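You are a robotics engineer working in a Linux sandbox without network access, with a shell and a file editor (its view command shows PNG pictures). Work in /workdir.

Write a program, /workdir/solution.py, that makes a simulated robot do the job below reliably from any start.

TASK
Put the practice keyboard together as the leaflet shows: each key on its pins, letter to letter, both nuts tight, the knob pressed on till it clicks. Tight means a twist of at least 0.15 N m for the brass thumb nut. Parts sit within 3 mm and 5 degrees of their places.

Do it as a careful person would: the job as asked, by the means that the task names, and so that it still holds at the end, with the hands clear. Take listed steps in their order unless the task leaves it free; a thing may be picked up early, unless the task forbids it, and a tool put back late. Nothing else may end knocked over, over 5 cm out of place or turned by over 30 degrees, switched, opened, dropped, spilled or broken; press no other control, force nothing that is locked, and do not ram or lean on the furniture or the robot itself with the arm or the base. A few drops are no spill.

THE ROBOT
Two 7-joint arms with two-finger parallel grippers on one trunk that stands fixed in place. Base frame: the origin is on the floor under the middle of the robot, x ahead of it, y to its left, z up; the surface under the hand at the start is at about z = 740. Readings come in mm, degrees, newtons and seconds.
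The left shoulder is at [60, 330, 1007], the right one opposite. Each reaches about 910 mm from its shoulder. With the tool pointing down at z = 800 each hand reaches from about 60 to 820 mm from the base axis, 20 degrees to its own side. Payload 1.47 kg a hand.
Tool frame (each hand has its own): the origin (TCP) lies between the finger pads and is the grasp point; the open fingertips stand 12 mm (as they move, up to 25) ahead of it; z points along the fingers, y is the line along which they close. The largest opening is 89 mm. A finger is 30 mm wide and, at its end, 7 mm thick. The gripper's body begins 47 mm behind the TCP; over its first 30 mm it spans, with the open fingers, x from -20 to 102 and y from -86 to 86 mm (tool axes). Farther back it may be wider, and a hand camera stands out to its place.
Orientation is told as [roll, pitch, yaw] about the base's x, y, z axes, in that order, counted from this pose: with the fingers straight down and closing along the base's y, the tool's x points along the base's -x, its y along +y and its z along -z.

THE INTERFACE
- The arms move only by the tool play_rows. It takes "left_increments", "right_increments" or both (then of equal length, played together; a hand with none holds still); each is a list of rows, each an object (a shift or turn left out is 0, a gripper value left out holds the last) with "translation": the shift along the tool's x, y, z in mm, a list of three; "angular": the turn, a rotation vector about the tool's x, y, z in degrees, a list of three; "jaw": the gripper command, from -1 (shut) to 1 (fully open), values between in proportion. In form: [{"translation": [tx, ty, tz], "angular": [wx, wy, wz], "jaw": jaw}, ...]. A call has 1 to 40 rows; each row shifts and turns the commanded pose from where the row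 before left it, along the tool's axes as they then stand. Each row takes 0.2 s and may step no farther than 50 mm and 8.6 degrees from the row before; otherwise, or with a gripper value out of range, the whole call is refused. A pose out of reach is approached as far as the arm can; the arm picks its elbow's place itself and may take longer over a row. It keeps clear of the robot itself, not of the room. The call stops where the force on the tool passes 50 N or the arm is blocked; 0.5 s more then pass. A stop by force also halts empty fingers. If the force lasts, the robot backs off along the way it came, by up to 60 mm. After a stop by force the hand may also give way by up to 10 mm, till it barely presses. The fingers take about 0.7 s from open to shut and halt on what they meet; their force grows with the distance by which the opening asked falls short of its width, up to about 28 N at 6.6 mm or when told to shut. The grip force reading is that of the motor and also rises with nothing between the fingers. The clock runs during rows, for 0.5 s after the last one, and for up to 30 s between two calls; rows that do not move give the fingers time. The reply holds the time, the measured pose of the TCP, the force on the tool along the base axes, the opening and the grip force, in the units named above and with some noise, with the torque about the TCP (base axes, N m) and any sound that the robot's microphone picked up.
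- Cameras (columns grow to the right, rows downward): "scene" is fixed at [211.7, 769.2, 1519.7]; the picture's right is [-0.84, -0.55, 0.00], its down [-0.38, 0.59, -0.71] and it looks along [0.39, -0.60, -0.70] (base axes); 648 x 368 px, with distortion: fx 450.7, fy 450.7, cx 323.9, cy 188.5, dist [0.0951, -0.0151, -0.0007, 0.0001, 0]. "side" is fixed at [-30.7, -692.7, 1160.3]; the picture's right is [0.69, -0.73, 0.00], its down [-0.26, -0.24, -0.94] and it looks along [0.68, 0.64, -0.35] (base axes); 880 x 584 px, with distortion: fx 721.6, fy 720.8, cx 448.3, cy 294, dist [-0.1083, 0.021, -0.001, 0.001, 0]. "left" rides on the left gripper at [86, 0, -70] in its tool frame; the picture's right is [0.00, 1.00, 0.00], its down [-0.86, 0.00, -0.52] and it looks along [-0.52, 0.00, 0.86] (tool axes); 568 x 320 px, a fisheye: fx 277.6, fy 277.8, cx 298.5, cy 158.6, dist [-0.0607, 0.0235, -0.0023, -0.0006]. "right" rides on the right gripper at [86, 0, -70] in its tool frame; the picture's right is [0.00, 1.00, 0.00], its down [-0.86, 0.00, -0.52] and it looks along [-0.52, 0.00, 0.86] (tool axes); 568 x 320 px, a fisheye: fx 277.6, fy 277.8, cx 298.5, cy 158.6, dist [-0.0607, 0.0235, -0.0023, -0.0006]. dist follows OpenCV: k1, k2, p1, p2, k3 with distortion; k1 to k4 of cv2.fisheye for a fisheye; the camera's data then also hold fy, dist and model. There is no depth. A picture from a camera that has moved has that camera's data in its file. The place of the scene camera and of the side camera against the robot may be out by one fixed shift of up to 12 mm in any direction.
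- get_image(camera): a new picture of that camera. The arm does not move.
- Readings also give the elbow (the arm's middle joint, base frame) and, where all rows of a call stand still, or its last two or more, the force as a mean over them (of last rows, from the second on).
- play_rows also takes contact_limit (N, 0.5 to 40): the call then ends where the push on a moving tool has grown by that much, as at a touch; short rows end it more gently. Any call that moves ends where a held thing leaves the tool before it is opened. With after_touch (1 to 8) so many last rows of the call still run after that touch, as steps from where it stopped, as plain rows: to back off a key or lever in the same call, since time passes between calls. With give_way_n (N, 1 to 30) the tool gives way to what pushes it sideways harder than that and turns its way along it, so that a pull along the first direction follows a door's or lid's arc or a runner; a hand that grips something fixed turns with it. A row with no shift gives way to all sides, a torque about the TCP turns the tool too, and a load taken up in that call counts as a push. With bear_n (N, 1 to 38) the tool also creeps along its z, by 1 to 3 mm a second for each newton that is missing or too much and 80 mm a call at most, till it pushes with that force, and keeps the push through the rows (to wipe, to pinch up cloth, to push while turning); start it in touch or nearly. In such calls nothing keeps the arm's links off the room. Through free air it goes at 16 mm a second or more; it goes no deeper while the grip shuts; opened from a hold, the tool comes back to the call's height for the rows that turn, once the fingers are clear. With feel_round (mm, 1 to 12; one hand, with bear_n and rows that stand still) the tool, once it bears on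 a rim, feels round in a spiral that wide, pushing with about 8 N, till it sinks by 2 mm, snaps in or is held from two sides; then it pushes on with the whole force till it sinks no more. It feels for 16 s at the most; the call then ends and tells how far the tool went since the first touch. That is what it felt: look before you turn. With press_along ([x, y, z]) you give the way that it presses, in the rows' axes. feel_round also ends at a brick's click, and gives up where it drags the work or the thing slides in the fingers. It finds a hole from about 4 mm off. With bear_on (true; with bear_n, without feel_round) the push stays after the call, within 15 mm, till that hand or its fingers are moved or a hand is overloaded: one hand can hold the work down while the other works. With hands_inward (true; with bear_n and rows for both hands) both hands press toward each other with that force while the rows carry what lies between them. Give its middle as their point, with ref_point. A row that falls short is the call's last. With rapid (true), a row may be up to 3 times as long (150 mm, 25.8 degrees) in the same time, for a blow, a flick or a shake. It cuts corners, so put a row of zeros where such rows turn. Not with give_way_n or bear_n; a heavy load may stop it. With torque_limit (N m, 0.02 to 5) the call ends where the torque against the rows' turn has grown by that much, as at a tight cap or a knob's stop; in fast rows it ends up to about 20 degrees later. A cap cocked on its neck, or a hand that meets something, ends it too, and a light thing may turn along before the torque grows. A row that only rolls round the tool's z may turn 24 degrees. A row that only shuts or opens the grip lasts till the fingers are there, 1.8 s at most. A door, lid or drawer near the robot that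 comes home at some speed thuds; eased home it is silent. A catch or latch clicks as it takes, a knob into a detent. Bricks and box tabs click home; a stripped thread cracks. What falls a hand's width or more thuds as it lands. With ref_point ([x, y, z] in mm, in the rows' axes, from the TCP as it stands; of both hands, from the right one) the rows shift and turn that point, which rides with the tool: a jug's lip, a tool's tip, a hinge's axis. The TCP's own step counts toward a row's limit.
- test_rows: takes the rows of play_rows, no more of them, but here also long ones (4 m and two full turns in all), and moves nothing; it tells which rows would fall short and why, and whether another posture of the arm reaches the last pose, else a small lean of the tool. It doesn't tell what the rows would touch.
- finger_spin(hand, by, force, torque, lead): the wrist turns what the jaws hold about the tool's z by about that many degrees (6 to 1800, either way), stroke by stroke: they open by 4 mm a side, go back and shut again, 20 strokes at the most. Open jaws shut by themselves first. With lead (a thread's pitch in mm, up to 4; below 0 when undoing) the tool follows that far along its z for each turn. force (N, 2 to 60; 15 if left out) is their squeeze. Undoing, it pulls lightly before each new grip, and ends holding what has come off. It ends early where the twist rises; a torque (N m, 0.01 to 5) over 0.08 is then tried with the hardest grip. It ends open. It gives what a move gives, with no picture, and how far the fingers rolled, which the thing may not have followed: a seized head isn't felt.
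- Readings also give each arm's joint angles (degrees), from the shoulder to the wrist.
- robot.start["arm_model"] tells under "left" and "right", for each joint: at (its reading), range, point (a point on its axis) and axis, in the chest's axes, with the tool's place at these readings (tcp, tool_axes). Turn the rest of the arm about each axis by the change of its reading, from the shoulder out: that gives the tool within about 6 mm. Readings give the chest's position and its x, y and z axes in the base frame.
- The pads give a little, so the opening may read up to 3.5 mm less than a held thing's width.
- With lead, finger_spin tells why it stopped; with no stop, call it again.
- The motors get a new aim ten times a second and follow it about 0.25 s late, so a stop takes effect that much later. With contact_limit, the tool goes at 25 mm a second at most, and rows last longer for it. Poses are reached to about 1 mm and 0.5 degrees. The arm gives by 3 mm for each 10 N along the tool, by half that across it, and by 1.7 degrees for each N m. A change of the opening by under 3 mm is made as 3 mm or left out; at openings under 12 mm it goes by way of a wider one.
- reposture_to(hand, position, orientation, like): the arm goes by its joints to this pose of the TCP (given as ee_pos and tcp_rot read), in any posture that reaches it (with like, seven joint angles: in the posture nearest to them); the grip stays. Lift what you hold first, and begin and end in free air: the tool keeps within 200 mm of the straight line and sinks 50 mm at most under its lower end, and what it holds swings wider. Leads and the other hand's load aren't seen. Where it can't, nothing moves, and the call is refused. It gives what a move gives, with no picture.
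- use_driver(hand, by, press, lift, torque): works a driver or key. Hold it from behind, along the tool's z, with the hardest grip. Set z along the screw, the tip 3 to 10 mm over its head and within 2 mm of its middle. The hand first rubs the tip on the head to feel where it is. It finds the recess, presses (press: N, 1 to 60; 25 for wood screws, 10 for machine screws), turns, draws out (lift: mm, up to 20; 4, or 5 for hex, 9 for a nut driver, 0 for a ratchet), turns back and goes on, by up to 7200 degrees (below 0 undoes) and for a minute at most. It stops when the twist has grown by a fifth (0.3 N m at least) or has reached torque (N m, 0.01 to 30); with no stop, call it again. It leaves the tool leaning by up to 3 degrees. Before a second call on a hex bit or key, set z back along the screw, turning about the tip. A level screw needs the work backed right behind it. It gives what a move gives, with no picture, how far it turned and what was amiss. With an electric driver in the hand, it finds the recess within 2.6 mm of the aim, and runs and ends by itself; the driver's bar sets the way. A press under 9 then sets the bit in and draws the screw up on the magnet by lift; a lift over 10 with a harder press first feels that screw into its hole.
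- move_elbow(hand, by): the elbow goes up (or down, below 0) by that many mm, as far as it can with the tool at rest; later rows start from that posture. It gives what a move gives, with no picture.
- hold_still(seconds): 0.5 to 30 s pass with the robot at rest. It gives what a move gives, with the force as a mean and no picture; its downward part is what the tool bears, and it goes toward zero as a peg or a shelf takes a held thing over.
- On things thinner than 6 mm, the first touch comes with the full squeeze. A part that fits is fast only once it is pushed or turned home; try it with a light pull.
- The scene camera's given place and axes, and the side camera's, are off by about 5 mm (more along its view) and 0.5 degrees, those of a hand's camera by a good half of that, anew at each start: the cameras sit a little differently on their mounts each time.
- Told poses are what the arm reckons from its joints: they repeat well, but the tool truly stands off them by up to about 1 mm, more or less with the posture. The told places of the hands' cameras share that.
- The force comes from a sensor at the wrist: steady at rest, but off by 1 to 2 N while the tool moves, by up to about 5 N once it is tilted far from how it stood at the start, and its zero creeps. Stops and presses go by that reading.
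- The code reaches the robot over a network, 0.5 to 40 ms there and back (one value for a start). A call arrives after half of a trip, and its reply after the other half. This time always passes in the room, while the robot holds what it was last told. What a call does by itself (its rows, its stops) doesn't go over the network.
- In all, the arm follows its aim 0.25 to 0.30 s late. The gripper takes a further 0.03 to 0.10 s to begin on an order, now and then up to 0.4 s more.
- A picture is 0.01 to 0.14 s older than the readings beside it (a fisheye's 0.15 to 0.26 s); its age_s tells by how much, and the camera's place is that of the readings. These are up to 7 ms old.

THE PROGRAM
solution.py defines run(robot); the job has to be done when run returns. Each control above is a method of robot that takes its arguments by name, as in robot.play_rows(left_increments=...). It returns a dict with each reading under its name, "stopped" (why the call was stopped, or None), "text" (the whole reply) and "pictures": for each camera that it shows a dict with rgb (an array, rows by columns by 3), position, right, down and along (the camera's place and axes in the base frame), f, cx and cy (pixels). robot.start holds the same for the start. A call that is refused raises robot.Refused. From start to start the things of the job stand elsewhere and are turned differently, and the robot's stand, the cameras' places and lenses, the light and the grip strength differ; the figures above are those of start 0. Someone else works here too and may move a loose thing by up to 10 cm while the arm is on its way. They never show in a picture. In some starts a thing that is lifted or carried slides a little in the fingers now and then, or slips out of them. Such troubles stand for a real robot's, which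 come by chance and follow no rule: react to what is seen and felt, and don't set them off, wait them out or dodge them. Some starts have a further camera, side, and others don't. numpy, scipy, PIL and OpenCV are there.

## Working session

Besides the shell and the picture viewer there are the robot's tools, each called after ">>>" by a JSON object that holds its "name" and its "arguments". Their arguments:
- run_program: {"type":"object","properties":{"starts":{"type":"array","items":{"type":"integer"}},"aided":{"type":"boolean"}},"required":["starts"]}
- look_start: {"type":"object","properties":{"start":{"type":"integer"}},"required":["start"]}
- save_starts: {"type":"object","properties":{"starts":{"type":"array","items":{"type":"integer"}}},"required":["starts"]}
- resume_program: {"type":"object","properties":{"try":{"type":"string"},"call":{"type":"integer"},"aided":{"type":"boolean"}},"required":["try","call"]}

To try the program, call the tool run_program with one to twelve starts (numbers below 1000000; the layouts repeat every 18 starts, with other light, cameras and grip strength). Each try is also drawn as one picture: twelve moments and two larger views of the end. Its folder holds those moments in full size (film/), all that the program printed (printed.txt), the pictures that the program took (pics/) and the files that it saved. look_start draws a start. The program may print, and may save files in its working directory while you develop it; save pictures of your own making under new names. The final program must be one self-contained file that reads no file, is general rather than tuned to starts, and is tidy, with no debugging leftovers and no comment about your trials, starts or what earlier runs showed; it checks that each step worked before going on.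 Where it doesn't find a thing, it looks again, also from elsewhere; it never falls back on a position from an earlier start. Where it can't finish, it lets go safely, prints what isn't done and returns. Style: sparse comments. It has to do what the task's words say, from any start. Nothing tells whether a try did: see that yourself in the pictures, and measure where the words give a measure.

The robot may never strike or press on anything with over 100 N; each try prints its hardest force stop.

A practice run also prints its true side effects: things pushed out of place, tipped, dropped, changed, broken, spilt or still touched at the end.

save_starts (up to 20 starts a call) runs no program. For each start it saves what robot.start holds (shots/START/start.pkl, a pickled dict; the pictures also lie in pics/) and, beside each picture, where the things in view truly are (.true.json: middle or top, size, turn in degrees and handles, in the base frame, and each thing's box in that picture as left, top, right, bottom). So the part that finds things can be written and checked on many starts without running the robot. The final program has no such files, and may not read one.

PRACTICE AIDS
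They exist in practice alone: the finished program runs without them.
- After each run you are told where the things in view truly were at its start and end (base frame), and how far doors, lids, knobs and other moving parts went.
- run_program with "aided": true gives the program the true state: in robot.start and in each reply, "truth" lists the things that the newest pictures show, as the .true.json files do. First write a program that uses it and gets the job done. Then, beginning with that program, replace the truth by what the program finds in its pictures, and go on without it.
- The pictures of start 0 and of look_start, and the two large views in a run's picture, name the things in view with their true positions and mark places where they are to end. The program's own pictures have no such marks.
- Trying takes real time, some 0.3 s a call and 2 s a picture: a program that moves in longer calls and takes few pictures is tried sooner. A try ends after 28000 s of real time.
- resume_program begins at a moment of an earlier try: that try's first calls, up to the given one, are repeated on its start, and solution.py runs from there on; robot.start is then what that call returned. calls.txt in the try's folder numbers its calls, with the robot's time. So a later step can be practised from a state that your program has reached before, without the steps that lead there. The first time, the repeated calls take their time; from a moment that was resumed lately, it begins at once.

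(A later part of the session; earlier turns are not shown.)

```bash
cd /workdir/dev; ls; wc -l p*.py; cat mk.sh; cat final.py
```

```text
ba.pkl
ba.py
bak
bak2
bak3
bak4
bak5
bak6
bases.pkl
brief.sh
dv.py
e1.py
e2.py
e3.py
e4.py
e5.py
ed.py
final.py
final_solution.py
fing.py
geo.py
harness.py
k1.py
mk.sh
mont.py
old_p5.txt
ov.py
p1_core.py
p2_fit.py
p3_parts.py
p4_plan.py
p5_job.py
sol.py
t_col.py
t_find.py
t_plan.py
vlib.py
x_base.py
x_drop.py
x_hand.py
x_nut.py
x_rec.py
xlib.py
   444 p1_core.py
   220 p2_fit.py
   493 p3_parts.py
   388 p4_plan.py
   810 p5_job.py
  2355 total
# usage: sh mk.sh ['python line to append']
cd /workdir/dev; cat p[0-9]*.py harness.py > ../solution.py
[ -n "$1" ] && echo "$1" >> ../solution.py
python3 -m py_compile ../solution.py; python3 -m pyflakes ../solution.py 2>/dev/null | head
import glob,re
s=''.join(open(f).read() for f in sorted(glob.glob('/workdir/dev/p[0-9]*.py')))
s=s.replace("        if not restore(job):  #dev\n            job.begin()","        job.begin()")
s=''.join(l for l in s.splitlines(True) if '#dev' not in l)
open('/workdir/dev/final_solution.py','w').write(s)
```

```bash
cd /workdir/dev; cat p5_job.py
```

```text
# ---------------------------------------------------------------- the job

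STEPS = ([(BLACK_KEY, [(SLOT_X[slot], 0, SEAT_Z) for slot in BLACK_SLOTS])]
         + [(shape, [(LOW_C_X + index * PITCH, 0, SEAT_Z)]) for index, shape in enumerate(WHITE_KEYS)]
         + [(PANEL, [(*np.mean(STUDS, 0), DECK_Z)]),
            (NUT, [(*stud, DECK_Z + 12) for stud in STUDS]),
            (KNOB, [(*SHAFT, DECK_Z)])])
SWEEPS = {"left": ((-50, -190), (-80, 170), (-330, 250), (-380, 110), (-370, -30), (-340, -170)),
          "right": ((290, 250), (320, 110), (320, -30), (280, -170))}
TWIST = 0.22
SLIDE = 6.0

# Offsets from a seat (x, y, yaw) that are tried in turn till a part goes down.
KEY_TRIES = ((0, -0.25, 0), (0, -0.9, 0), (0.8, -0.3, 0), (-0.8, -0.3, 0), (0, 0.6, 0),
             (0, -0.3, 0.7), (0, -0.3, -0.7), (0, -1.8, 0))
PANEL_TRIES = ((0, 0, 0), (1.1, 0, 0), (-1.1, 0, 0), (0, 1, 0), (0, -1, 0),
               (0, 0, 0.45), (0, 0, -0.45), (2.3, 0, 0), (-2.3, 0, 0))
ROUND_TRIES = ((0, 0, 0), *circle((0, 0, 0), 1.6, 5), *circle((0, 0, 0), 3.2, 9))


class Job:
    def __init__(self, robot):
        self.arms = [Arm(robot, "left"), Arm(robot, "right")]
        self.arm, self.base, self.held, self.focus = self.arms[0], None, None, None
        self.loose, self.fitted = [], []
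        self.room = np.full(Chart.size, 99.0)

    # -- moving about

    @property
    def hub(self):
        return self.base[:2, 3] - (110, 0)

    def relief(self, without=None):
        parts = [Part(BASE, self.base), *self.fitted, *self.loose]
        return Relief([part for part in parts if part is not without], self.room)

    def other(self, arm):
        return self.arms[arm is self.arms[0]]

    def arm_for(self, place):
        return self.other(self.arm) if place[1] * self.arm.side < -120 else self.arm

    def park(self, arm):
        if not arm.parked:
            self.arm = arm
            if self.base is None:
                arm.move(raised(arm.aim, max(0, 1120 - arm.aim[2, 3]) * (abs(arm.aim[1, 3]) > 380)), arm.home)
            else:
                self.travel(arm.home)
            arm.parked = True

    def use(self, arm):
        self.park(self.other(arm))
        self.arm, arm.parked = arm, False
        return arm

    def travel(self, goal, opening=None):
        """Goes to a pose; an empty hand goes there anew if its arm has flipped on the way."""
        self.cross(goal, opening)
        if self.arm.flipped() and not self.held:
            self.arm.unflip()
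            self.cross(goal)
            if self.arm.flipped(): log('unflip in vain', goal[:3, 3])  #dev

    def cross(self, goal, opening=None):
        """Goes up, across and down to a pose by the way that keeps best clear of everything."""
        arm, part = self.arm, self.held
        points = hand_points(max(opening or 0, arm.opening))
        if part:
            points = np.vstack([points, apply(inverse(part.hold), part.shape.edges.points[::2] - SLIDE * UP)])
        relief, routes = self.relief(), []
        for hub in (self.hub, (480, (arm.aim[1, 3] + goal[1, 3]) / 2), arm.aim[:2, 3], goal[:2, 3]):
            routes += routes_to(arm, goal, hub, points, relief)
            cost, across = min(routes, key=lambda route: route[0])
            if cost < 60:
                break
            if cost > 100: log('travel', arm.name, round(cost), len(across), goal[:3, 3])  #dev
        goals = [arm.aim] + across + [goal]
        goals = [b for a, b in zip(goals, goals[1:]) if not np.allclose(a, b, atol=1e-3)]
        arm.move(*goals or [goal], opening=opening)
        arm.lift_elbow()

    # -- looking

    def set_up(self):
        """Calibrates each hand's camera on the base and looks the table over."""
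        views, self.loose = [], []
        for arm in self.arms:
            self.use(arm)
            views += [self.calibrate()] + self.sweep()
        chart = self.take_stock(views)
        self.room = room_on(chart.bare, chart.cover, self.loose + [Part(BASE, self.base)])
        if self.missing():
            views += self.sweep_all((50, -70), 35)
            self.loose = []
            self.take_stock(views)

    def calibrate(self):
        arm = self.arm
        for x, y in ((570, 90), (620, 150), (520, 0), (620, -100), (520, 280)):
            goal = arm.eye_on((x, y, TABLE + FLOOR_Z), 290, 0)
            arm.move(goal, opening=89)
            if arm.flipped():
                arm.unflip()
                arm.move(goal)
            views = [arm.look()]
            fits = [locate_base(views[0])]
            if fits[0] is None:
                continue
            for back, distance, yaw, pitch in ((-60, 165, 0, -5), (-70, 220, 90, 0)):
                arm.move(arm.eye_on(apply(fits[0].pose, (22, back, FLOOR_Z)), distance, yaw * arm.side, pitch))
                views.append(arm.look())
                fits.append(locate_base(views[-1]))
            if all(fits):
                fit = calibrate(views, fits)
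                log('cal', fit.x[:10], fit.pose[:3, 3], round(yaw_of(fit.pose), 2), round(fit.share(), 2))  #dev
                if fit.share() > 0.7:
                    arm.mount, self.base = fit.mount, fit.pose
                    views[0].pose = nudged(views[0].told, arm.mount)
                    return views[0]
        raise Trouble("the keyboard's base was not found")

    def survey(self, target, yaw=0, distance=305):
        """Looks at a place on the table, or as near to it as the arm can safely go."""
        arm, relief = self.arm, self.relief()
        for pull in np.linspace(0, 0.6, 7):
            goal = arm.eye_on((*(target[:2] + pull * (self.hub - target[:2])), TABLE), distance, yaw * arm.side, 6)
            if relief.crowding(apply(goal, hand_points(89))) < 150 and not arm.shuns(goal):
                break
        try:
            self.travel(goal, None if self.held else 89)
        except Trouble:
            if self.held:
                raise
            log('survey cut short', arm.pose[:3, 3])  #dev
            self.free_hand()
        return arm.look()

    def sweep(self, shift=(0, 0), yaw=0):
        return [self.survey(apply(self.base, (x + shift[0], y + shift[1], 0)), yaw) for x, y in SWEEPS[self.arm.name]]

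    def sweep_all(self, shift=(0, 0), yaw=0):
        views = []
        for arm in sorted(self.arms, key=lambda arm: arm.parked):
            self.use(arm)
            views += self.sweep(shift, yaw)
        return views

    def stock(self):
        return {shape: len(places) - count_of(shape, self.fitted) for shape, places in STEPS}

    def missing(self):
        lacks = {shape: count - count_of(shape, self.loose) for shape, count in self.stock().items()}
        return {shape: count for shape, count in lacks.items() if count > 0}

    def on_table(self, part):
        return self.room[Chart.index(part.centre)] > 5 and part.centre[0] > Chart.corner[0] + 40

    def take_stock(self, views, fallen=False, refuted=()):
        """Brings the list of loose parts up to date; fallen ones may have tumbled."""
        for v in views: dump(v)  #dev
        chart, base = Chart(views), Part(BASE, self.base)
        kept = self.loose = [part for part in self.loose if still_there(views, part)]
        wanted, taken = self.missing(), [base, *kept, *refuted]
        chart.clear_off([base, *kept])
        guesses = guess_parts(views, chart, set(wanted))
        if fallen:
            sure = [part for part in choose_parts(guesses, wanted, taken) if part.merit > 0.75]
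            chart.clear_off(sure)
            lacking = [shape for shape in wanted if wanted[shape] > count_of(shape, sure)]
            guesses += [part for shape in lacking if shape in TUMBLED for part in guess_tumbled(views, chart, shape)]
            guesses = [part for part in guesses if part.merit > 0.7 or self.on_table(part)]
            log('guesses', *[f'{p.shape.name}/{p.shape.angle}{p.centre[:2].round()}{p.merit:.2f}' for p in guesses if p.merit > .4])  #dev
        self.loose = kept + choose_parts(guesses, wanted, taken)
        log('parts', len(views), *[f'{p.shape.name}{p.shape.angle or ""}{p.centre[:2].round()}{p.merit:.2f}' for p in self.loose], 'MISSING' * bool(self.missing()), *[s.name for s in self.missing()])  #dev
        return chart

    def search(self, shape):
        """Looks for lost parts of this shape: where things went wrong, on the keyboard and then everywhere."""
        if self.focus is not None:
            self.use(self.arm_for(self.focus))
            looks = ((70, 0), (-70, 0), (-30, 60))
            self.review(shape, [self.survey(self.focus + (ahead, 0, 0), yaw) for ahead, yaw in looks])
        if shape in self.missing():
            self.recover(shape)
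        for shift, yaw in (((0, 0), 0), ((50, -70), 35)):
            if shape in self.missing():
                self.review(shape, self.sweep_all(shift, yaw))
        self.focus = None

    def review(self, shape, views):
        """Takes stock anew and inspects what has turned up, if it is doubtful or may be of this shape."""
        refuted = []
        for _ in range(3):
            known = self.loose
            self.take_stock(views, True, refuted)
            fresh = [part for part in self.loose if part not in known
                     and (part.shape.upright is shape or is_round(shape) and is_round(part.shape) or part.merit < 0.75)]
            wrong = [part for part in fresh if part in self.loose and not self.inspect(part)]
            if not wrong:
                return
            refuted += wrong

    def look_round(self, part):
        arm = self.use(self.arm_for(part.centre))
        goals = np.array([arm.eye_on(part.centre, 190, yaw_of(part.pose) + yaw, most=345) for yaw in (0, 180, 90, 270)])
        crowding = self.relief().crowding(carry(goals, hand_points(89)))
        free = (crowding < 30) & (goals[:, 2, 2] < -0.75) & (arm.bend(goals) > 10)
        views = []
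        for goal in sorted(goals[free][:3], key=lambda goal: turning(arm, goal, arm.aim)):
            self.travel(goal, 89)
            views.append(arm.look())
        return views or [self.survey(part.centre, yaw, 250) for yaw in (0, 70)]

    def inspect(self, part):
        """Looks at a part from three sides to learn how it lies; strikes it off the list if it is not there."""
        views, shape = self.look_round(part), part.shape.upright
        seen = best_way(views, ways_of(shape), *part.centre[:2], yaw_of(part.pose))
        if is_round(shape):
            rival = best_way(views, ways_of(KNOB if shape is NUT else NUT), *part.centre[:2], 0)
            if rival.merit > seen.merit + 0.15 and self.stock()[rival.shape.upright]:
                seen = rival
                self.loose = [other for other in self.loose if other is part or not is_round(other.shape)]
        log('inspect', shape.name, part.shape.angle, '->', seen.shape.angle, len(views), round(seen.merit, 2), seen.centre, round(yaw_of(seen.pose)))  #dev
        if seen.merit < (0.5 if self.on_table(seen) else 0.75):
            self.loose.remove(part)
            return False
        part.shape, part.pose, part.merit = seen.shape, seen.pose, seen.merit
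        return True

    def landmarks(self, view, base):
        """The marks on the base and on what is fitted to it, as far as they are in plain sight."""
        outline = base_outline()
        for part in self.fitted:
            outline.join(part.shape.marks.only(np.isin(part.shape.marks.tags, ("dot", "stripe"))), part.place)
        points = apply(base, outline.points)
        hidden = Part(WALLS, base).hides(view, points)
        for part in self.fitted:
            hidden |= Part(part.shape, base @ frame(part.place)).hides(view, points)
        if self.held:
            hidden |= Part(self.held.shape, view.tool @ inverse(self.held.hold)).hides(view, points)
        return outline.only(~hidden)

    def sight_base(self, view, guess=None):
        """Brings the base's pose up to date from a picture; tells whether the base was there."""
        guess, flipped = raised(self.base, TABLE - self.base[2, 3]) if guess is None else guess, self.arm.flipped()
        marks = self.landmarks(view, guess)
        choices = [(marks.only(marks.tags != "stripe"), 2 if flipped else 0.4)]
        if "stripe" in marks.tags:
            choices.append((marks, 0.001))
        for (marks, lift), reaches in itertools.product(choices, ((4, 3, 2, 1.5), (12, 8, 5, 3, 2, 1.5))):
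            fit = fit_pose([view], marks, guess, (3, 3, lift, 0.01, 0.01, 1), reaches)
            log('base', fit.x, fit.count('dot'), fit.count('slot'), fit.count('stripe'), round(fit.share(), 2), fit.doubt[[0, 1, 5]])  #dev
            if fit.count() > 40 and fit.share() > 0.6 and fit.doubt[5] < 0.1:
                self.base = flat(*fit.pose[:2, 3], fit.pose[2, 3] if flipped else TABLE, yaw_of(fit.pose))
                for part in self.fitted:
                    part.pose = self.base @ frame(part.place)
                return True
        return False

    def find_base(self):
        for yaw in (0, 40, 80):
            view = self.survey(apply(self.base, (0, -50, 0)), yaw, 270)
            if self.sight_base(view) or (guess := spot_base(view)) is not None and self.sight_base(view, guess):
                return
        raise Trouble("the keyboard's base was not found")

    def sight_held(self, view):
        """Corrects the held part's side and yaw from a picture; it may have slid down in the fingers."""
        part = self.held
        tilt = (0.3, 0.5, 0.4) if part.shape is PANEL else (0.1, 0.1, 0.01) if is_round(part.shape) else (0.5, 0.3, 0.4)
        pose, spread = view.tool @ inverse(part.hold), (0.4, 0.5 if is_round(part.shape) else 0.4, 3, *tilt)
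        fit = max((fit_shape([view], part.shape, raised(pose, -slide), spread, ((6, 4), (2, 1.5)))
                   for slide in (0, SLIDE / 2, SLIDE)), key=Fit.count)
        change = difference(part.hold, inverse(fit.pose) @ view.tool)
        log('held', change, fit.count(), round(fit.share(), 2), 'dot', fit.count('dot'), self.arm.opening)  #dev
        if fit.share() < 0.3:
            raise Trouble(f"the {part.shape.name} has shifted in the fingers")
        part.hold = nudged(part.hold, change * (0, 0.6, 0, 0, 0, 0.7))

    def sits(self, view, shape, seat):
        """Whether a picture shows a part of this shape on its seat."""
        if shape is BLACK_KEY:
            top, floor, felt = (hue_of(view.sample(view.pixels(apply(seat, points)))) for points in (
                box((-2.5, 2.5), np.linspace(-18, 34, 10), (27,)),
                box((-8, 0, 8), (-68, -36), (-2,)),
                box((-8, 0, 8), (-57, -47), (0,))))
            floor, felt = np.median(floor, 0), np.median(felt, 0)
            apart = np.linalg.norm([top - floor, top - felt], axis=-1).min(0) / np.linalg.norm(floor - felt)
            log('seated black', np.percentile(apart, (20, 50)))  #dev
            return np.percentile(apart, 30) > 0.16
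        tilt = (0.01, 0.01) if is_round(shape) else (0.2, 1.5) if shape is PANEL else (2, 0.3)
< truncated lines 296-474 >
...  giver.rest()
        self.check_grip()
        left = taker.touch(goal, 4, 4)
        if left > 3 or abs(taker.grip(0) - width) > 2.5:
            log('missed', left, taker.opening)  #dev
            raise Trouble(f"the other hand missed the {part.shape.name}")
        log('handed', giver.name, giver.opening, taker.opening, taker.load, taker.error())  #dev
        self.arm, part.shape, part.hold, part.width = taker, part.shape.upright, hold, taker.opening
        self.dismiss(giver)
        taker.rest()
        self.check_grip()
        self.put_aside()

    def dismiss(self, arm):
        """Takes one hand away from where the two have met."""
        arm.rest()
        arm.resync()
        arm.grip(arm.opening + 20)
        arm.move(backed(arm.aim, 45), waiting_pose(arm.side), arm.home)
        arm.lift_elbow()
        arm.parked = True

    # -- fitting

    def free_places(self, shape):
        return [place for place in dict(STEPS)[shape] if all(part.place != place for part in self.fitted)]

    def seats(self, shape):
        """The poses that a part is to be brought to next."""
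        if shape.angle:
            return [waiting_pose(side) @ inverse(fitting_hold(shape)[0]) for side in (1, -1)
                    if is_round(shape) or offering_pose(shape, side)[2, 2] > -0.3]
        seats = [seat for place in self.free_places(shape) for seat in twins(shape, self.base @ frame(place))]
        return [seat for seat in seats if abs(wrap(yaw_of(seat))) < 35] if is_round(shape) else seats

    def pick(self, shape):
        """Takes a part of this shape for its next step, fetching it nearer first if need be; tells its seat."""
        for attempt in range(4):
            seats = self.seats(shape)
            plans = [(part, *plan_fitting(self.arms, part, seats, self.relief(part)))
                     for part in self.loose if part.shape is shape]
            if not plans:
                raise Trouble(f"no {shape.name} was found")
            part, grip, pose, seat = min(plans, key=lambda plan: plan[1].cost)
            log('plan', shape.name, shape.angle, part.centre, grip.arm.name, round(grip.cost), grip.opening)  #dev
            if grip.cost < 150 * (1 + attempt):
                part.pose = pose
                self.take(part, grip)
                return seat
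            self.fetch(part, seats, attempt)
        raise Trouble(f"the {shape.name} could not be brought within reach")

    def fit(self, shape):
        """Fits one part of this shape."""
        for _ in range(4):
            ways = [part.shape for part in self.loose if part.shape.upright is shape]
            if ways and shape not in ways:
                self.pick(min(ways, key=lambda way: abs(way.angle)))
                (self.tip_over if is_round(shape) else self.hand_over)()
        seat = self.pick(shape)
        local = inverse(self.base) @ seat
        place = min(self.free_places(shape), key=lambda place: math.dist(place, local[:3, 3]))
        {PANEL: self.fit_panel, NUT: self.fit_nut, KNOB: self.fit_knob}.get(shape, self.fit_key)(local)
        self.note(shape, place)

    def note(self, shape, place):
        part = Part(shape, self.base @ frame(place))
        part.place = place
        self.fitted.append(part)

    def finish(self, shape, place):
        """Goes on with a part that already stands on its pins or post."""
        hold = fitting_hold(shape)[0]
        yaws = (60, 90, 120) if is_round(shape) else (0,)
        options = itertools.product(self.arms, [flat(*place, yaw) for yaw in yaws])
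        arm, local = min(options, key=lambda each: strain(each[0], self.base @ each[1] @ hold) + 20 * each[0].parked)
        self.use(arm)
        self.travel(raised(self.base @ local @ hold, 45), 40)
        view = arm.look()
        self.sight_base(view)
        self.focus = apply(self.base, place)
        if not is_round(shape):
            self.press_home(shape, local, arm.aim[:3, :3])
        elif max(rated([view], shape, raised(self.base @ local, height)).merit for height in (1, 5)) < 0.45:
            raise Trouble(f"the {shape.name} is not where it was")
        elif shape is NUT:
            arm.settle(raised(self.base @ local @ hold, 26))
            if arm.touch(raised(arm.aim, -22), 3, 3) > 3:
                arm.follow([raised(arm.aim, 25)])
                raise Trouble("the fingers missed the nut")
            self.tighten(local)
        else:
            self.click_on(local, self.base @ local)
        self.note(shape, place)

    def hover(self, local, offset):
        """Brings the held part near its seat and looks at both; tells the seat's pose."""
        part = self.held
        self.travel(self.base @ shifted(local, offset) @ part.hold)
        view = self.arm.look()
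        self.check_grip()
        if part.shape is not BLACK_KEY:
            self.sight_held(view)
        if not self.sight_base(view):
            self.find_base()
            self.travel(self.base @ shifted(local, offset) @ part.hold)
            view = self.arm.look()
        self.focus = apply(self.base, local[:3, 3])
        return self.base @ local

    def descend(self, goal, height):
        """Comes straight down to a pose from this height; tells how far above it something was in the way."""
        arm = self.arm
        arm.settle(raised(goal, height))
        stopped = arm.touch(raised(arm.aim, goal[2, 3] - arm.pose[2, 3]), 3, 2)
        log('down', round(arm.pose[2, 3] - goal[2, 3], 1), difference(goal, arm.pose), arm.load)  #dev
        self.check_grip()
        return arm.pose[2, 3] - goal[2, 3] if stopped else 0.0

    def lower(self, seat, height, enough, tries, drop=None):
        """Lowers the held part to a pose, or by a drop below any earlier stop, yielding sideways or trying offsets."""
        arm, calm = self.arm, self.arm.load
        for x, y, yaw in tries:
            goal = seat @ flat(x, y, 0, yaw) @ self.held.hold
            for _ in range(3):
                left = self.descend(goal, height)
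                if left < enough:
                    return
                if drop:
                    enough = max(enough, left - drop)
                load, height = arm.load - calm, left + 3
                arm.follow([raised(arm.aim, 3)])
                push = np.linalg.norm(load[:2])
                if push < 1.5:
                    break
                twist = turn([0, 0, np.clip(load[5], -0.3, 0.3)])
                goal = frame(goal[:3, 3] + (*(0.7 * load[:2] / push), 0), twist @ goal[:3, :3])
        raise Trouble(f"the {self.held.shape.name} did not go down")

    def press(self, top, force):
        """Pushes on a point from above with the shut fingers; tells how far above it they stopped."""
        arm = self.arm
        goal = frame(top + tip_length(0) * UP, arm.aim[:3, :3])
        arm.move(raised(goal, 18 if force > 3 else 32), opening=0)
        arm.touch(raised(goal, -2), 3, 2)
        if force > 3:
            arm.touch(raised(arm.aim, -force / 2), force, 1)
        log('pressed', force, arm.clicked, difference(goal, arm.pose), arm.load)  #dev
        height = arm.pose[2, 3] - goal[2, 3]
        arm.move(raised(goal, max(height, 0) + 18))
        return height

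    def seen_in_place(self, shape, local, pose=None):
        """Looks, from a second side if need be, whether a part sits on its seat."""
        arm = self.arm
        arm.move(raised(arm.aim, 20))
        for yaw in (0, 35):
            if pose is None or yaw:
                target = apply(self.base @ local, shape.middle * (1, 1, 0))
                pose = arm.eye_on(target, 230 if shape is PANEL else 190, yaw * arm.side)
            self.travel(pose, 80)
            view = arm.look()
            self.sight_base(view)
            if self.sits(view, shape, self.base @ local):
                return True
            log('NOT SEATED')  #dev
        return False

    def confirm(self, shape, local, pose):
        """Checks a part that was let go over its pins."""
        axes = self.arm.aim[:3, :3]
        if not self.seen_in_place(shape, local, pose):
            self.press_home(shape, local, axes)

    def press_home(self, shape, local, axes):
        """Presses lightly on a part that may have stuck on its pins."""
        for spot in {BLACK_KEY: [(0, 10, 27)], PANEL: box((0, -90, 90), (0,), (12,))}.get(shape, [(0, -46, KEY_TOP)]):
            self.travel(frame(apply(self.base @ local, spot) + 70 * UP, axes))
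            height = self.press(apply(self.base @ local, spot), 3)
        if height > 1.5 or not self.seen_in_place(shape, local):
            raise Trouble(f"the {shape.name} is not on its pins")

    def fit_key(self, local):
        shape = self.held.shape
        if shape is BLACK_KEY:
            self.lower(raised(self.hover(local, (0, -26, 32)), -0.5), 26, 7, KEY_TRIES)
            self.let_go(7)
            self.confirm(shape, local, shifted(self.arm.aim, (-30, 0, 50)))
        else:
            self.lower(raised(self.hover(local, (0, 0, 36)), 8.5), 26, 4, KEY_TRIES)
            self.let_go(7)
            self.confirm(shape, local, raised(self.arm.aim, 50))

    def fit_panel(self, local):
        seat = self.hover(local, (0, -30, 34))
        self.arm.move(raised(seat, 34) @ self.held.hold)
        self.lower(raised(seat, 8), 21, 4, PANEL_TRIES)
        self.let_go(10)
        self.confirm(PANEL, local, self.arm.eye_on(apply(self.base, (0, 10, DECK_Z)), 230, 0, 5))

    def fit_nut(self, local):
        """Turns the nut on its stud under a light push till a light pull shows that the thread has taken."""
        arm, height = self.arm, 17
        seat = self.hover(local, (0, 0, 27))
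        seat = seat @ flat(0, 0, 0, max(0, 150 - arm.wind) * (arm.side > 0))
        for offset in ROUND_TRIES:
            goal = shifted(seat, offset) @ self.held.hold
            height = self.descend(goal, height) + 5
            arm.bear([{"angular": [0, 0, 15]}] * 8, 4)
            log('borne', arm.pose[2, 3] - goal[2, 3], arm.load)  #dev
            arm.follow([raised(arm.aim, 1.5)])
            if arm.touch(raised(arm.aim, 7), 4.5, 1.2):
                log('caught', arm.pose[2, 3] - goal[2, 3], arm.load)  #dev
                self.held, slide = None, arm.pose[2, 3] - goal[2, 3] - 5
                if slide > 2:
                    arm.grip(32)
                    arm.touch(raised(arm.aim, -slide), 3, 2)
                return self.tighten(local)
            log('free', arm.pose[2, 3] - goal[2, 3], arm.load)  #dev
        raise Trouble("the nut did not take its thread")

    def tighten(self, local):
        arm = self.arm
        goal = self.base @ local @ fitting_hold(NUT)[0]  #dev
        for _ in range(4):
            stopped = arm.call("finger_spin", hand=arm.name, by=1800, force=15, torque=TWIST, lead=0.8)
            arm.resync()
            log('spun', difference(goal, arm.pose), arm.opening, stopped, arm.reply['text'].partition('fingers rolled')[2].split()[:4])  #dev
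            if stopped:
                break
        arm.grip(36)
        if not (self.seen_in_place(NUT, local) and "rose to the torque" in (stopped or "")):
            raise Trouble("the nut did not come tight")

    def fit_knob(self, local):
        arm = self.arm
        seat = self.hover(local, (0, 0, 28))
        arm.clicked = False
        goal = seat @ self.held.hold
        left = self.descend(goal, 17)
        if left > 6.4:
            arm.follow([raised(arm.aim, 7)])
            top = self.descend(goal @ frame((0, 6, 0)), left + 7)
            arm.follow([raised(arm.aim, 3)])
            self.lower(seat, top + 3, top - 1.4, ROUND_TRIES, 1.4)
        arm.touch(raised(arm.aim, -8), 10, 1.5)
        log('pushed', arm.clicked, difference(seat @ self.held.hold, arm.pose), arm.load)  #dev
        self.let_go(10)
        arm.move(raised(arm.aim, 30))
        self.click_on(local, seat)

    def click_on(self, local, seat):
        arm = self.arm
        for force in (20, 32, 40):
            if not arm.clicked:
                self.press(apply(seat, (0, 0, KNOB.high[2])), force)
        if not (self.seen_in_place(KNOB, local) and arm.clicked):
            raise Trouble("the knob did not click on")

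    # -- the whole

    def free_hand(self):
        arm = self.arm
        if not self.other(arm).parked:
            self.dismiss(self.other(arm))
        arm.rest()
        arm.resync()
        rise = 21 if arm.aim[2, 3] < TABLE + 120 else 1
        if self.held and self.holding() and not arm.touch(raised(arm.aim, rise), 6, 2):
            arm.unflip()
            arm.unwind()
            return self.put_aside()
        if self.held:
            self.held, self.focus = None, arm.pose[:3, 3]
            arm.grip(arm.opening + 10)
        arm.touch(raised(arm.aim, max(1, TABLE + 120 - arm.aim[2, 3])), 8, 5)
        arm.rest()
        arm.resync()
        arm.unflip()
        arm.unwind()

    def begin(self):
        for _ in range(2):
            try:
                return self.set_up()
            except Trouble:
                self.free_hand()
        self.set_up()

    def assemble(self):
        for shape, _ in STEPS:
            if skipped(self, shape): continue  #dev
            setbacks, recovered = 0, True
            while self.free_places(shape):
                try:
                    if _NOW[0] > LIMIT: return  #dev
                    if recovered:
                        self.fit(shape)
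                    else:
                        self.free_hand()
                        self.search(shape)
                        recovered = True
                    checkpoint(self)  #dev
                except Trouble as trouble:
                    log('TROUBLE', trouble, self.arm.pose[:3, 3])  #dev
                    checkpoint(self)  #dev
                    setbacks, recovered = setbacks + 1, False
                    if setbacks > 8:
                        raise

    def withdraw(self):
        """Lays down what is held, right below the hand if nothing else works, and takes both hands clear."""
        for attempt in range(4):
            with contextlib.suppress(Trouble):
                if self.held and attempt > 1:
                    self.arm.touch(raised(self.arm.aim, TABLE - self.arm.aim[2, 3]), 3, 5)
                    self.let_go(14)
                if self.held or self.arm.pose[2, 3] < TABLE + 100:
                    self.free_hand()
                for arm in sorted(self.arms, key=lambda arm: arm is not self.arm):
                    self.park(arm)
                return


def run(robot):
    job = Job(robot)
    try:
        if not restore(job):  #dev
            job.begin()
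        checkpoint(job)  #dev
        job.assemble()
    except Trouble as trouble:
        print("Stopped:", trouble)
    finally:
        job.withdraw()
        left = [f"{count} x {shape.name}" for shape, count in job.stock().items() if count]
        print("Not fitted: " + ", ".join(left) if left else "The keyboard is together.")
```

```bash
cd /workdir/dev; sed -n 294,476p p5_job.py
```

```text
            return np.percentile(apart, 30) > 0.16
        tilt = (0.01, 0.01) if is_round(shape) else (0.2, 1.5) if shape is PANEL else (2, 0.3)
        fit = fit_shape([view], shape, seat, (0.4, 0.4, 3, *tilt, 0.3), ((6, 4), (2, 1.5)))
        apart = np.linalg.norm(apply(fit.pose, shape.corners) - apply(seat, shape.corners), axis=1).max()
        log('seated', shape.name, fit.x, round(apart, 1), fit.count(), round(fit.share(), 2), 'dot', fit.count('dot'))  #dev
        share, gap = (0.35, 5) if shape is PANEL else (0.5, 3.5)
        return fit.share() > share and apart < gap and (shape not in WHITE_KEYS or fit.share("dot") > 0.4)

    # -- taking and laying down

    def take(self, part, grip):
        arm, shape = self.use(grip.arm), part.shape
        self.focus = part.centre
        self.travel(arm.within_reach(backed(part.pose @ grip.before, 60)), max(60, grip.opening))
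        view = arm.look()
        seen = refound(view, shape, part.pose)
        other = refound(view, KNOB if shape is NUT else NUT, part.pose).merit if shape in (NUT, KNOB) else 0
        log('take', shape.name, shape.angle, round(seen.merit, 2), round(other, 2), difference(part.pose, seen.pose))  #dev
        if seen.merit < max(0.45, other - 0.25):
            self.loose.remove(part)
            raise Trouble(f"the {shape.name} is not where it was")
        moved = difference(part.pose @ grip.before, seen.pose @ grip.before)
        part.pose = seen.pose
        if not within(moved, 25, 15):
            self.focus = None
            raise Trouble(f"the {shape.name} lies another way")
        self.grasp(part, grip)

    def grasp(self, part, grip, leeway=0):
        """Comes down on a part, grips and lifts it; its height and width may be out by so many mm more than usual."""
        arm, shape, goal = self.arm, part.shape, part.pose @ grip.before
        points = apply(goal, hand_points(grip.opening))
        tops = np.maximum(self.relief().highest(points), apply(part.pose, shape.corners)[:, 2].max())
        clear = 6 + 2 * leeway - (tops - points[:, 2]).max() / goal[2, 2]
        arm.move(backed(goal, clear + 20), opening=grip.opening)
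        arm.grip(grip.opening)
        arm.move(backed(goal, clear))
        self.loose = [other for other in self.loose if other is not part]
        left = arm.touch(goal, 4, 2 if leeway else 4)
        if left and leeway:
            arm.follow([backed(arm.aim, 2)])
        if (left > 3 + leeway or not within(difference(goal, arm.pose), 4 + 2 * leeway, 2)
                or not max(5, grip.width - 2.5 - leeway) < arm.grip(0) < grip.width + 2.5 + leeway):
            log('missed', left, arm.opening)  #dev
            for each in self.arms:
                each.balked.append((goal[:2, 3], 12))
            arm.grip(grip.opening)
            arm.move(backed(arm.aim, clear))
            raise Trouble(f"the fingers missed the {shape.name}")
        log('gripped', left, arm.opening, difference(goal, arm.pose))  #dev
        part.hold, part.width = nudged(grip.after, difference(goal, arm.pose) * (1, 0, 1, 0, 1, 0)), arm.opening
        self.held = part
        if not leeway:
            arm.follow([raised(arm.aim, 12)], 6)
        elif arm.touch(raised(arm.aim, 30), 6, 2):
            raise Trouble(f"the {shape.name} is stuck")
        self.check_grip()

    def holding(self):
        if self.arm.opening > 5 and self.arm.read("finger_force") < 8:
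            self.arm.rest()
        return self.arm.opening > 5 and self.arm.read("finger_force") > 8

    def check_grip(self):
        if not self.holding() or abs(self.arm.opening - self.held.width) > 3.5:
            raise Trouble(f"the {self.held.shape.name} slipped")

    def let_go(self, gap):
        self.arm.grip(self.arm.opening + gap)
        self.held = None

    def lay(self, spot):
        arm, part = self.arm, self.held
        goal = spot @ part.hold
        self.focus = spot[:3, 3]
        self.travel(raised(goal, 16))
        arm.touch(raised(goal, -3), 2, 2)
        log('laid', arm.aim[2, 3] - goal[2, 3], arm.opening)  #dev
        if not self.holding():
            raise Trouble(f"the {part.shape.name} slipped")
        self.let_go(14)
        part.pose = spot
        self.loose.append(part)
        arm.move(backed(arm.aim, 40))

    def fetch(self, part, seats, attempt):
        grip, spot = plan_fetching(self.arms, part, seats, self.relief(part))
        if grip is None or grip.cost > min(Relief.CLASH, 400 * (1 + attempt)):
            return self.drag(part)
        log('fetch', part.shape.name, grip.arm.name, round(grip.cost), grip.before[:3, 3], split(grip.before), spot[:3, 3], round(yaw_of(spot)))  #dev
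        self.take(part, grip)
        self.lay(spot)

    def drag(self, part):
        cost, arm, start, shift = plan_dragging(self.arms, part, self.relief(part))
        log('drag', part.shape.name, arm.name, round(cost), start[:3, 3], shift)  #dev
        self.focus = part.centre
        if cost > Relief.CLASH:
            raise Trouble(f"the {part.shape.name} cannot be taken where it lies")
        self.use(arm)
        self.travel(raised(start, 30), 0)
        arm.touch(raised(start, -3), 3, 3)
        if arm.pose[2, 3] < start[2, 3] + 4:
            arm.bear(arm.rows([shifted(arm.aim, shift)], 4), 5)
        log('dragged', arm.pose[:3, 3] - start[:3, 3], arm.load)  #dev
        arm.move(raised(arm.aim, 30))
        self.loose.remove(part)
        self.search(part.shape)

    def put_aside(self):
        part = self.held
        part.pose = self.arm.aim @ inverse(part.hold)
        grip = Grip(self.arm, part.hold, part.hold, part.width, part.width + 14, 0)
        self.lay(plan_staging(self.arms, part, grip, self.seats(part.shape), self.relief())[1])

    # -- righting what has fallen

    def recover(self, shape):
        """Looks for a part on the keyboard; fits it if it has fallen into place, or else lays it on the table."""
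        arm, views = self.use(self.arm_for(self.base[:3, 3])), []
        for y, yaw in ((-50, 0), (60, 0), (10, 75), (10, 150)):
            self.travel(arm.eye_on(apply(self.base, (0, y, 30)), 270, yaw * arm.side, 8, most=345), 89)
            views.append(arm.look())
        self.sight_base(views[0])
        scene = shape, self.base, self.fitted + self.loose, self.room
        part = find_stray(views, *scene)
        if part.merit > 0.12:
            part = find_stray(views[::2] + self.look_round(part), *scene)
        if part.merit < (0.18 if shape in WHITE_KEYS else 0.35):
            return
        for place in self.free_places(shape):
            seat = self.base @ frame(place)
            square = abs(seat[:3, 1] @ part.pose[:3, 1]) > 0.99 and not (shape is BLACK_KEY and part.shape.angle % 180)
            if math.dist(part.centre[:2], apply(seat, shape.middle)[:2]) < 8 and (square or is_round(shape)):
                try:
                    return self.finish(shape, place)
                except Trouble:
                    self.free_hand()
        self.lift_off(part)

    def lift_off(self, part):
        relief, plans = Relief([Part(KEYBED, self.base)] + self.fitted + self.loose, self.room), []
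        offsets = [(0, 0, lift) for lift in (0, 3, 6, 9)]
        if not is_round(part.shape):
            offsets += [(4, 0, 9), (-4, 0, 9), (0, -12, 9)]
        for offset in offsets:
            aimed = Part(part.shape, part.pose @ frame(offset))
            grip, spot = plan_fetching(self.arms, aimed, self.seats(part.shape), relief)
            plans += [(grip.cost + 12 * np.abs(offset).sum(), aimed, grip, spot)] if grip else []
        cost, part, grip, spot = min(plans, key=lambda plan: plan[0], default=(math.inf, part, None, None))
        log('lift off', [round(plan[0]) for plan in plans], grip and (grip.arm.name, grip.before[:3, 3], split(grip.before), grip.width))  #dev
        if cost > Relief.CLASH:
            raise Trouble(f"the {part.shape.name} cannot be taken where it lies")
        self.use(grip.arm)
        self.travel(grip.arm.within_reach(backed(part.pose @ grip.before, 70)), grip.opening)
        self.grasp(part, grip, 12)
        self.lay(spot)
        self.inspect(part)

    def tip_over(self):
        """Lays a held nut or knob down a quarter turn nearer to upright."""
        part = self.held
        shape = part.shape.upright if part.shape.angle == 90 else TUMBLED[part.shape.upright][0]
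        tipped = frame(shape.middle + 2 * UP, turn([0, TIP_TO - TIP_FROM, 0]))
        part.hold = tipped @ shifted(part.hold, -part.shape.middle)
        part.shape = shape
        self.put_aside()
        if not self.inspect(part):
            self.search(shape.upright)

    def hand_over(self):
        """Passes a held key to the other hand, which takes it from its top side and lays it down."""
        giver, taker, part = self.arm, self.other(self.arm), self.held
        hold, width = fitting_hold(part.shape.upright)
        hold = backed(hold, -2)
        self.travel(waiting_pose(giver.side))
        giver.move(offering_pose(part.shape, giver.side) @ part.hold)
        goal = giver.aim @ inverse(part.hold) @ part.shape.roll @ hold
        taker.parked = False
        taker.move(waiting_pose(taker.side), backed(goal, 40), opening=width + 24)
        giver.rest()
        self.check_grip()
        left = taker.touch(goal, 4, 4)
```

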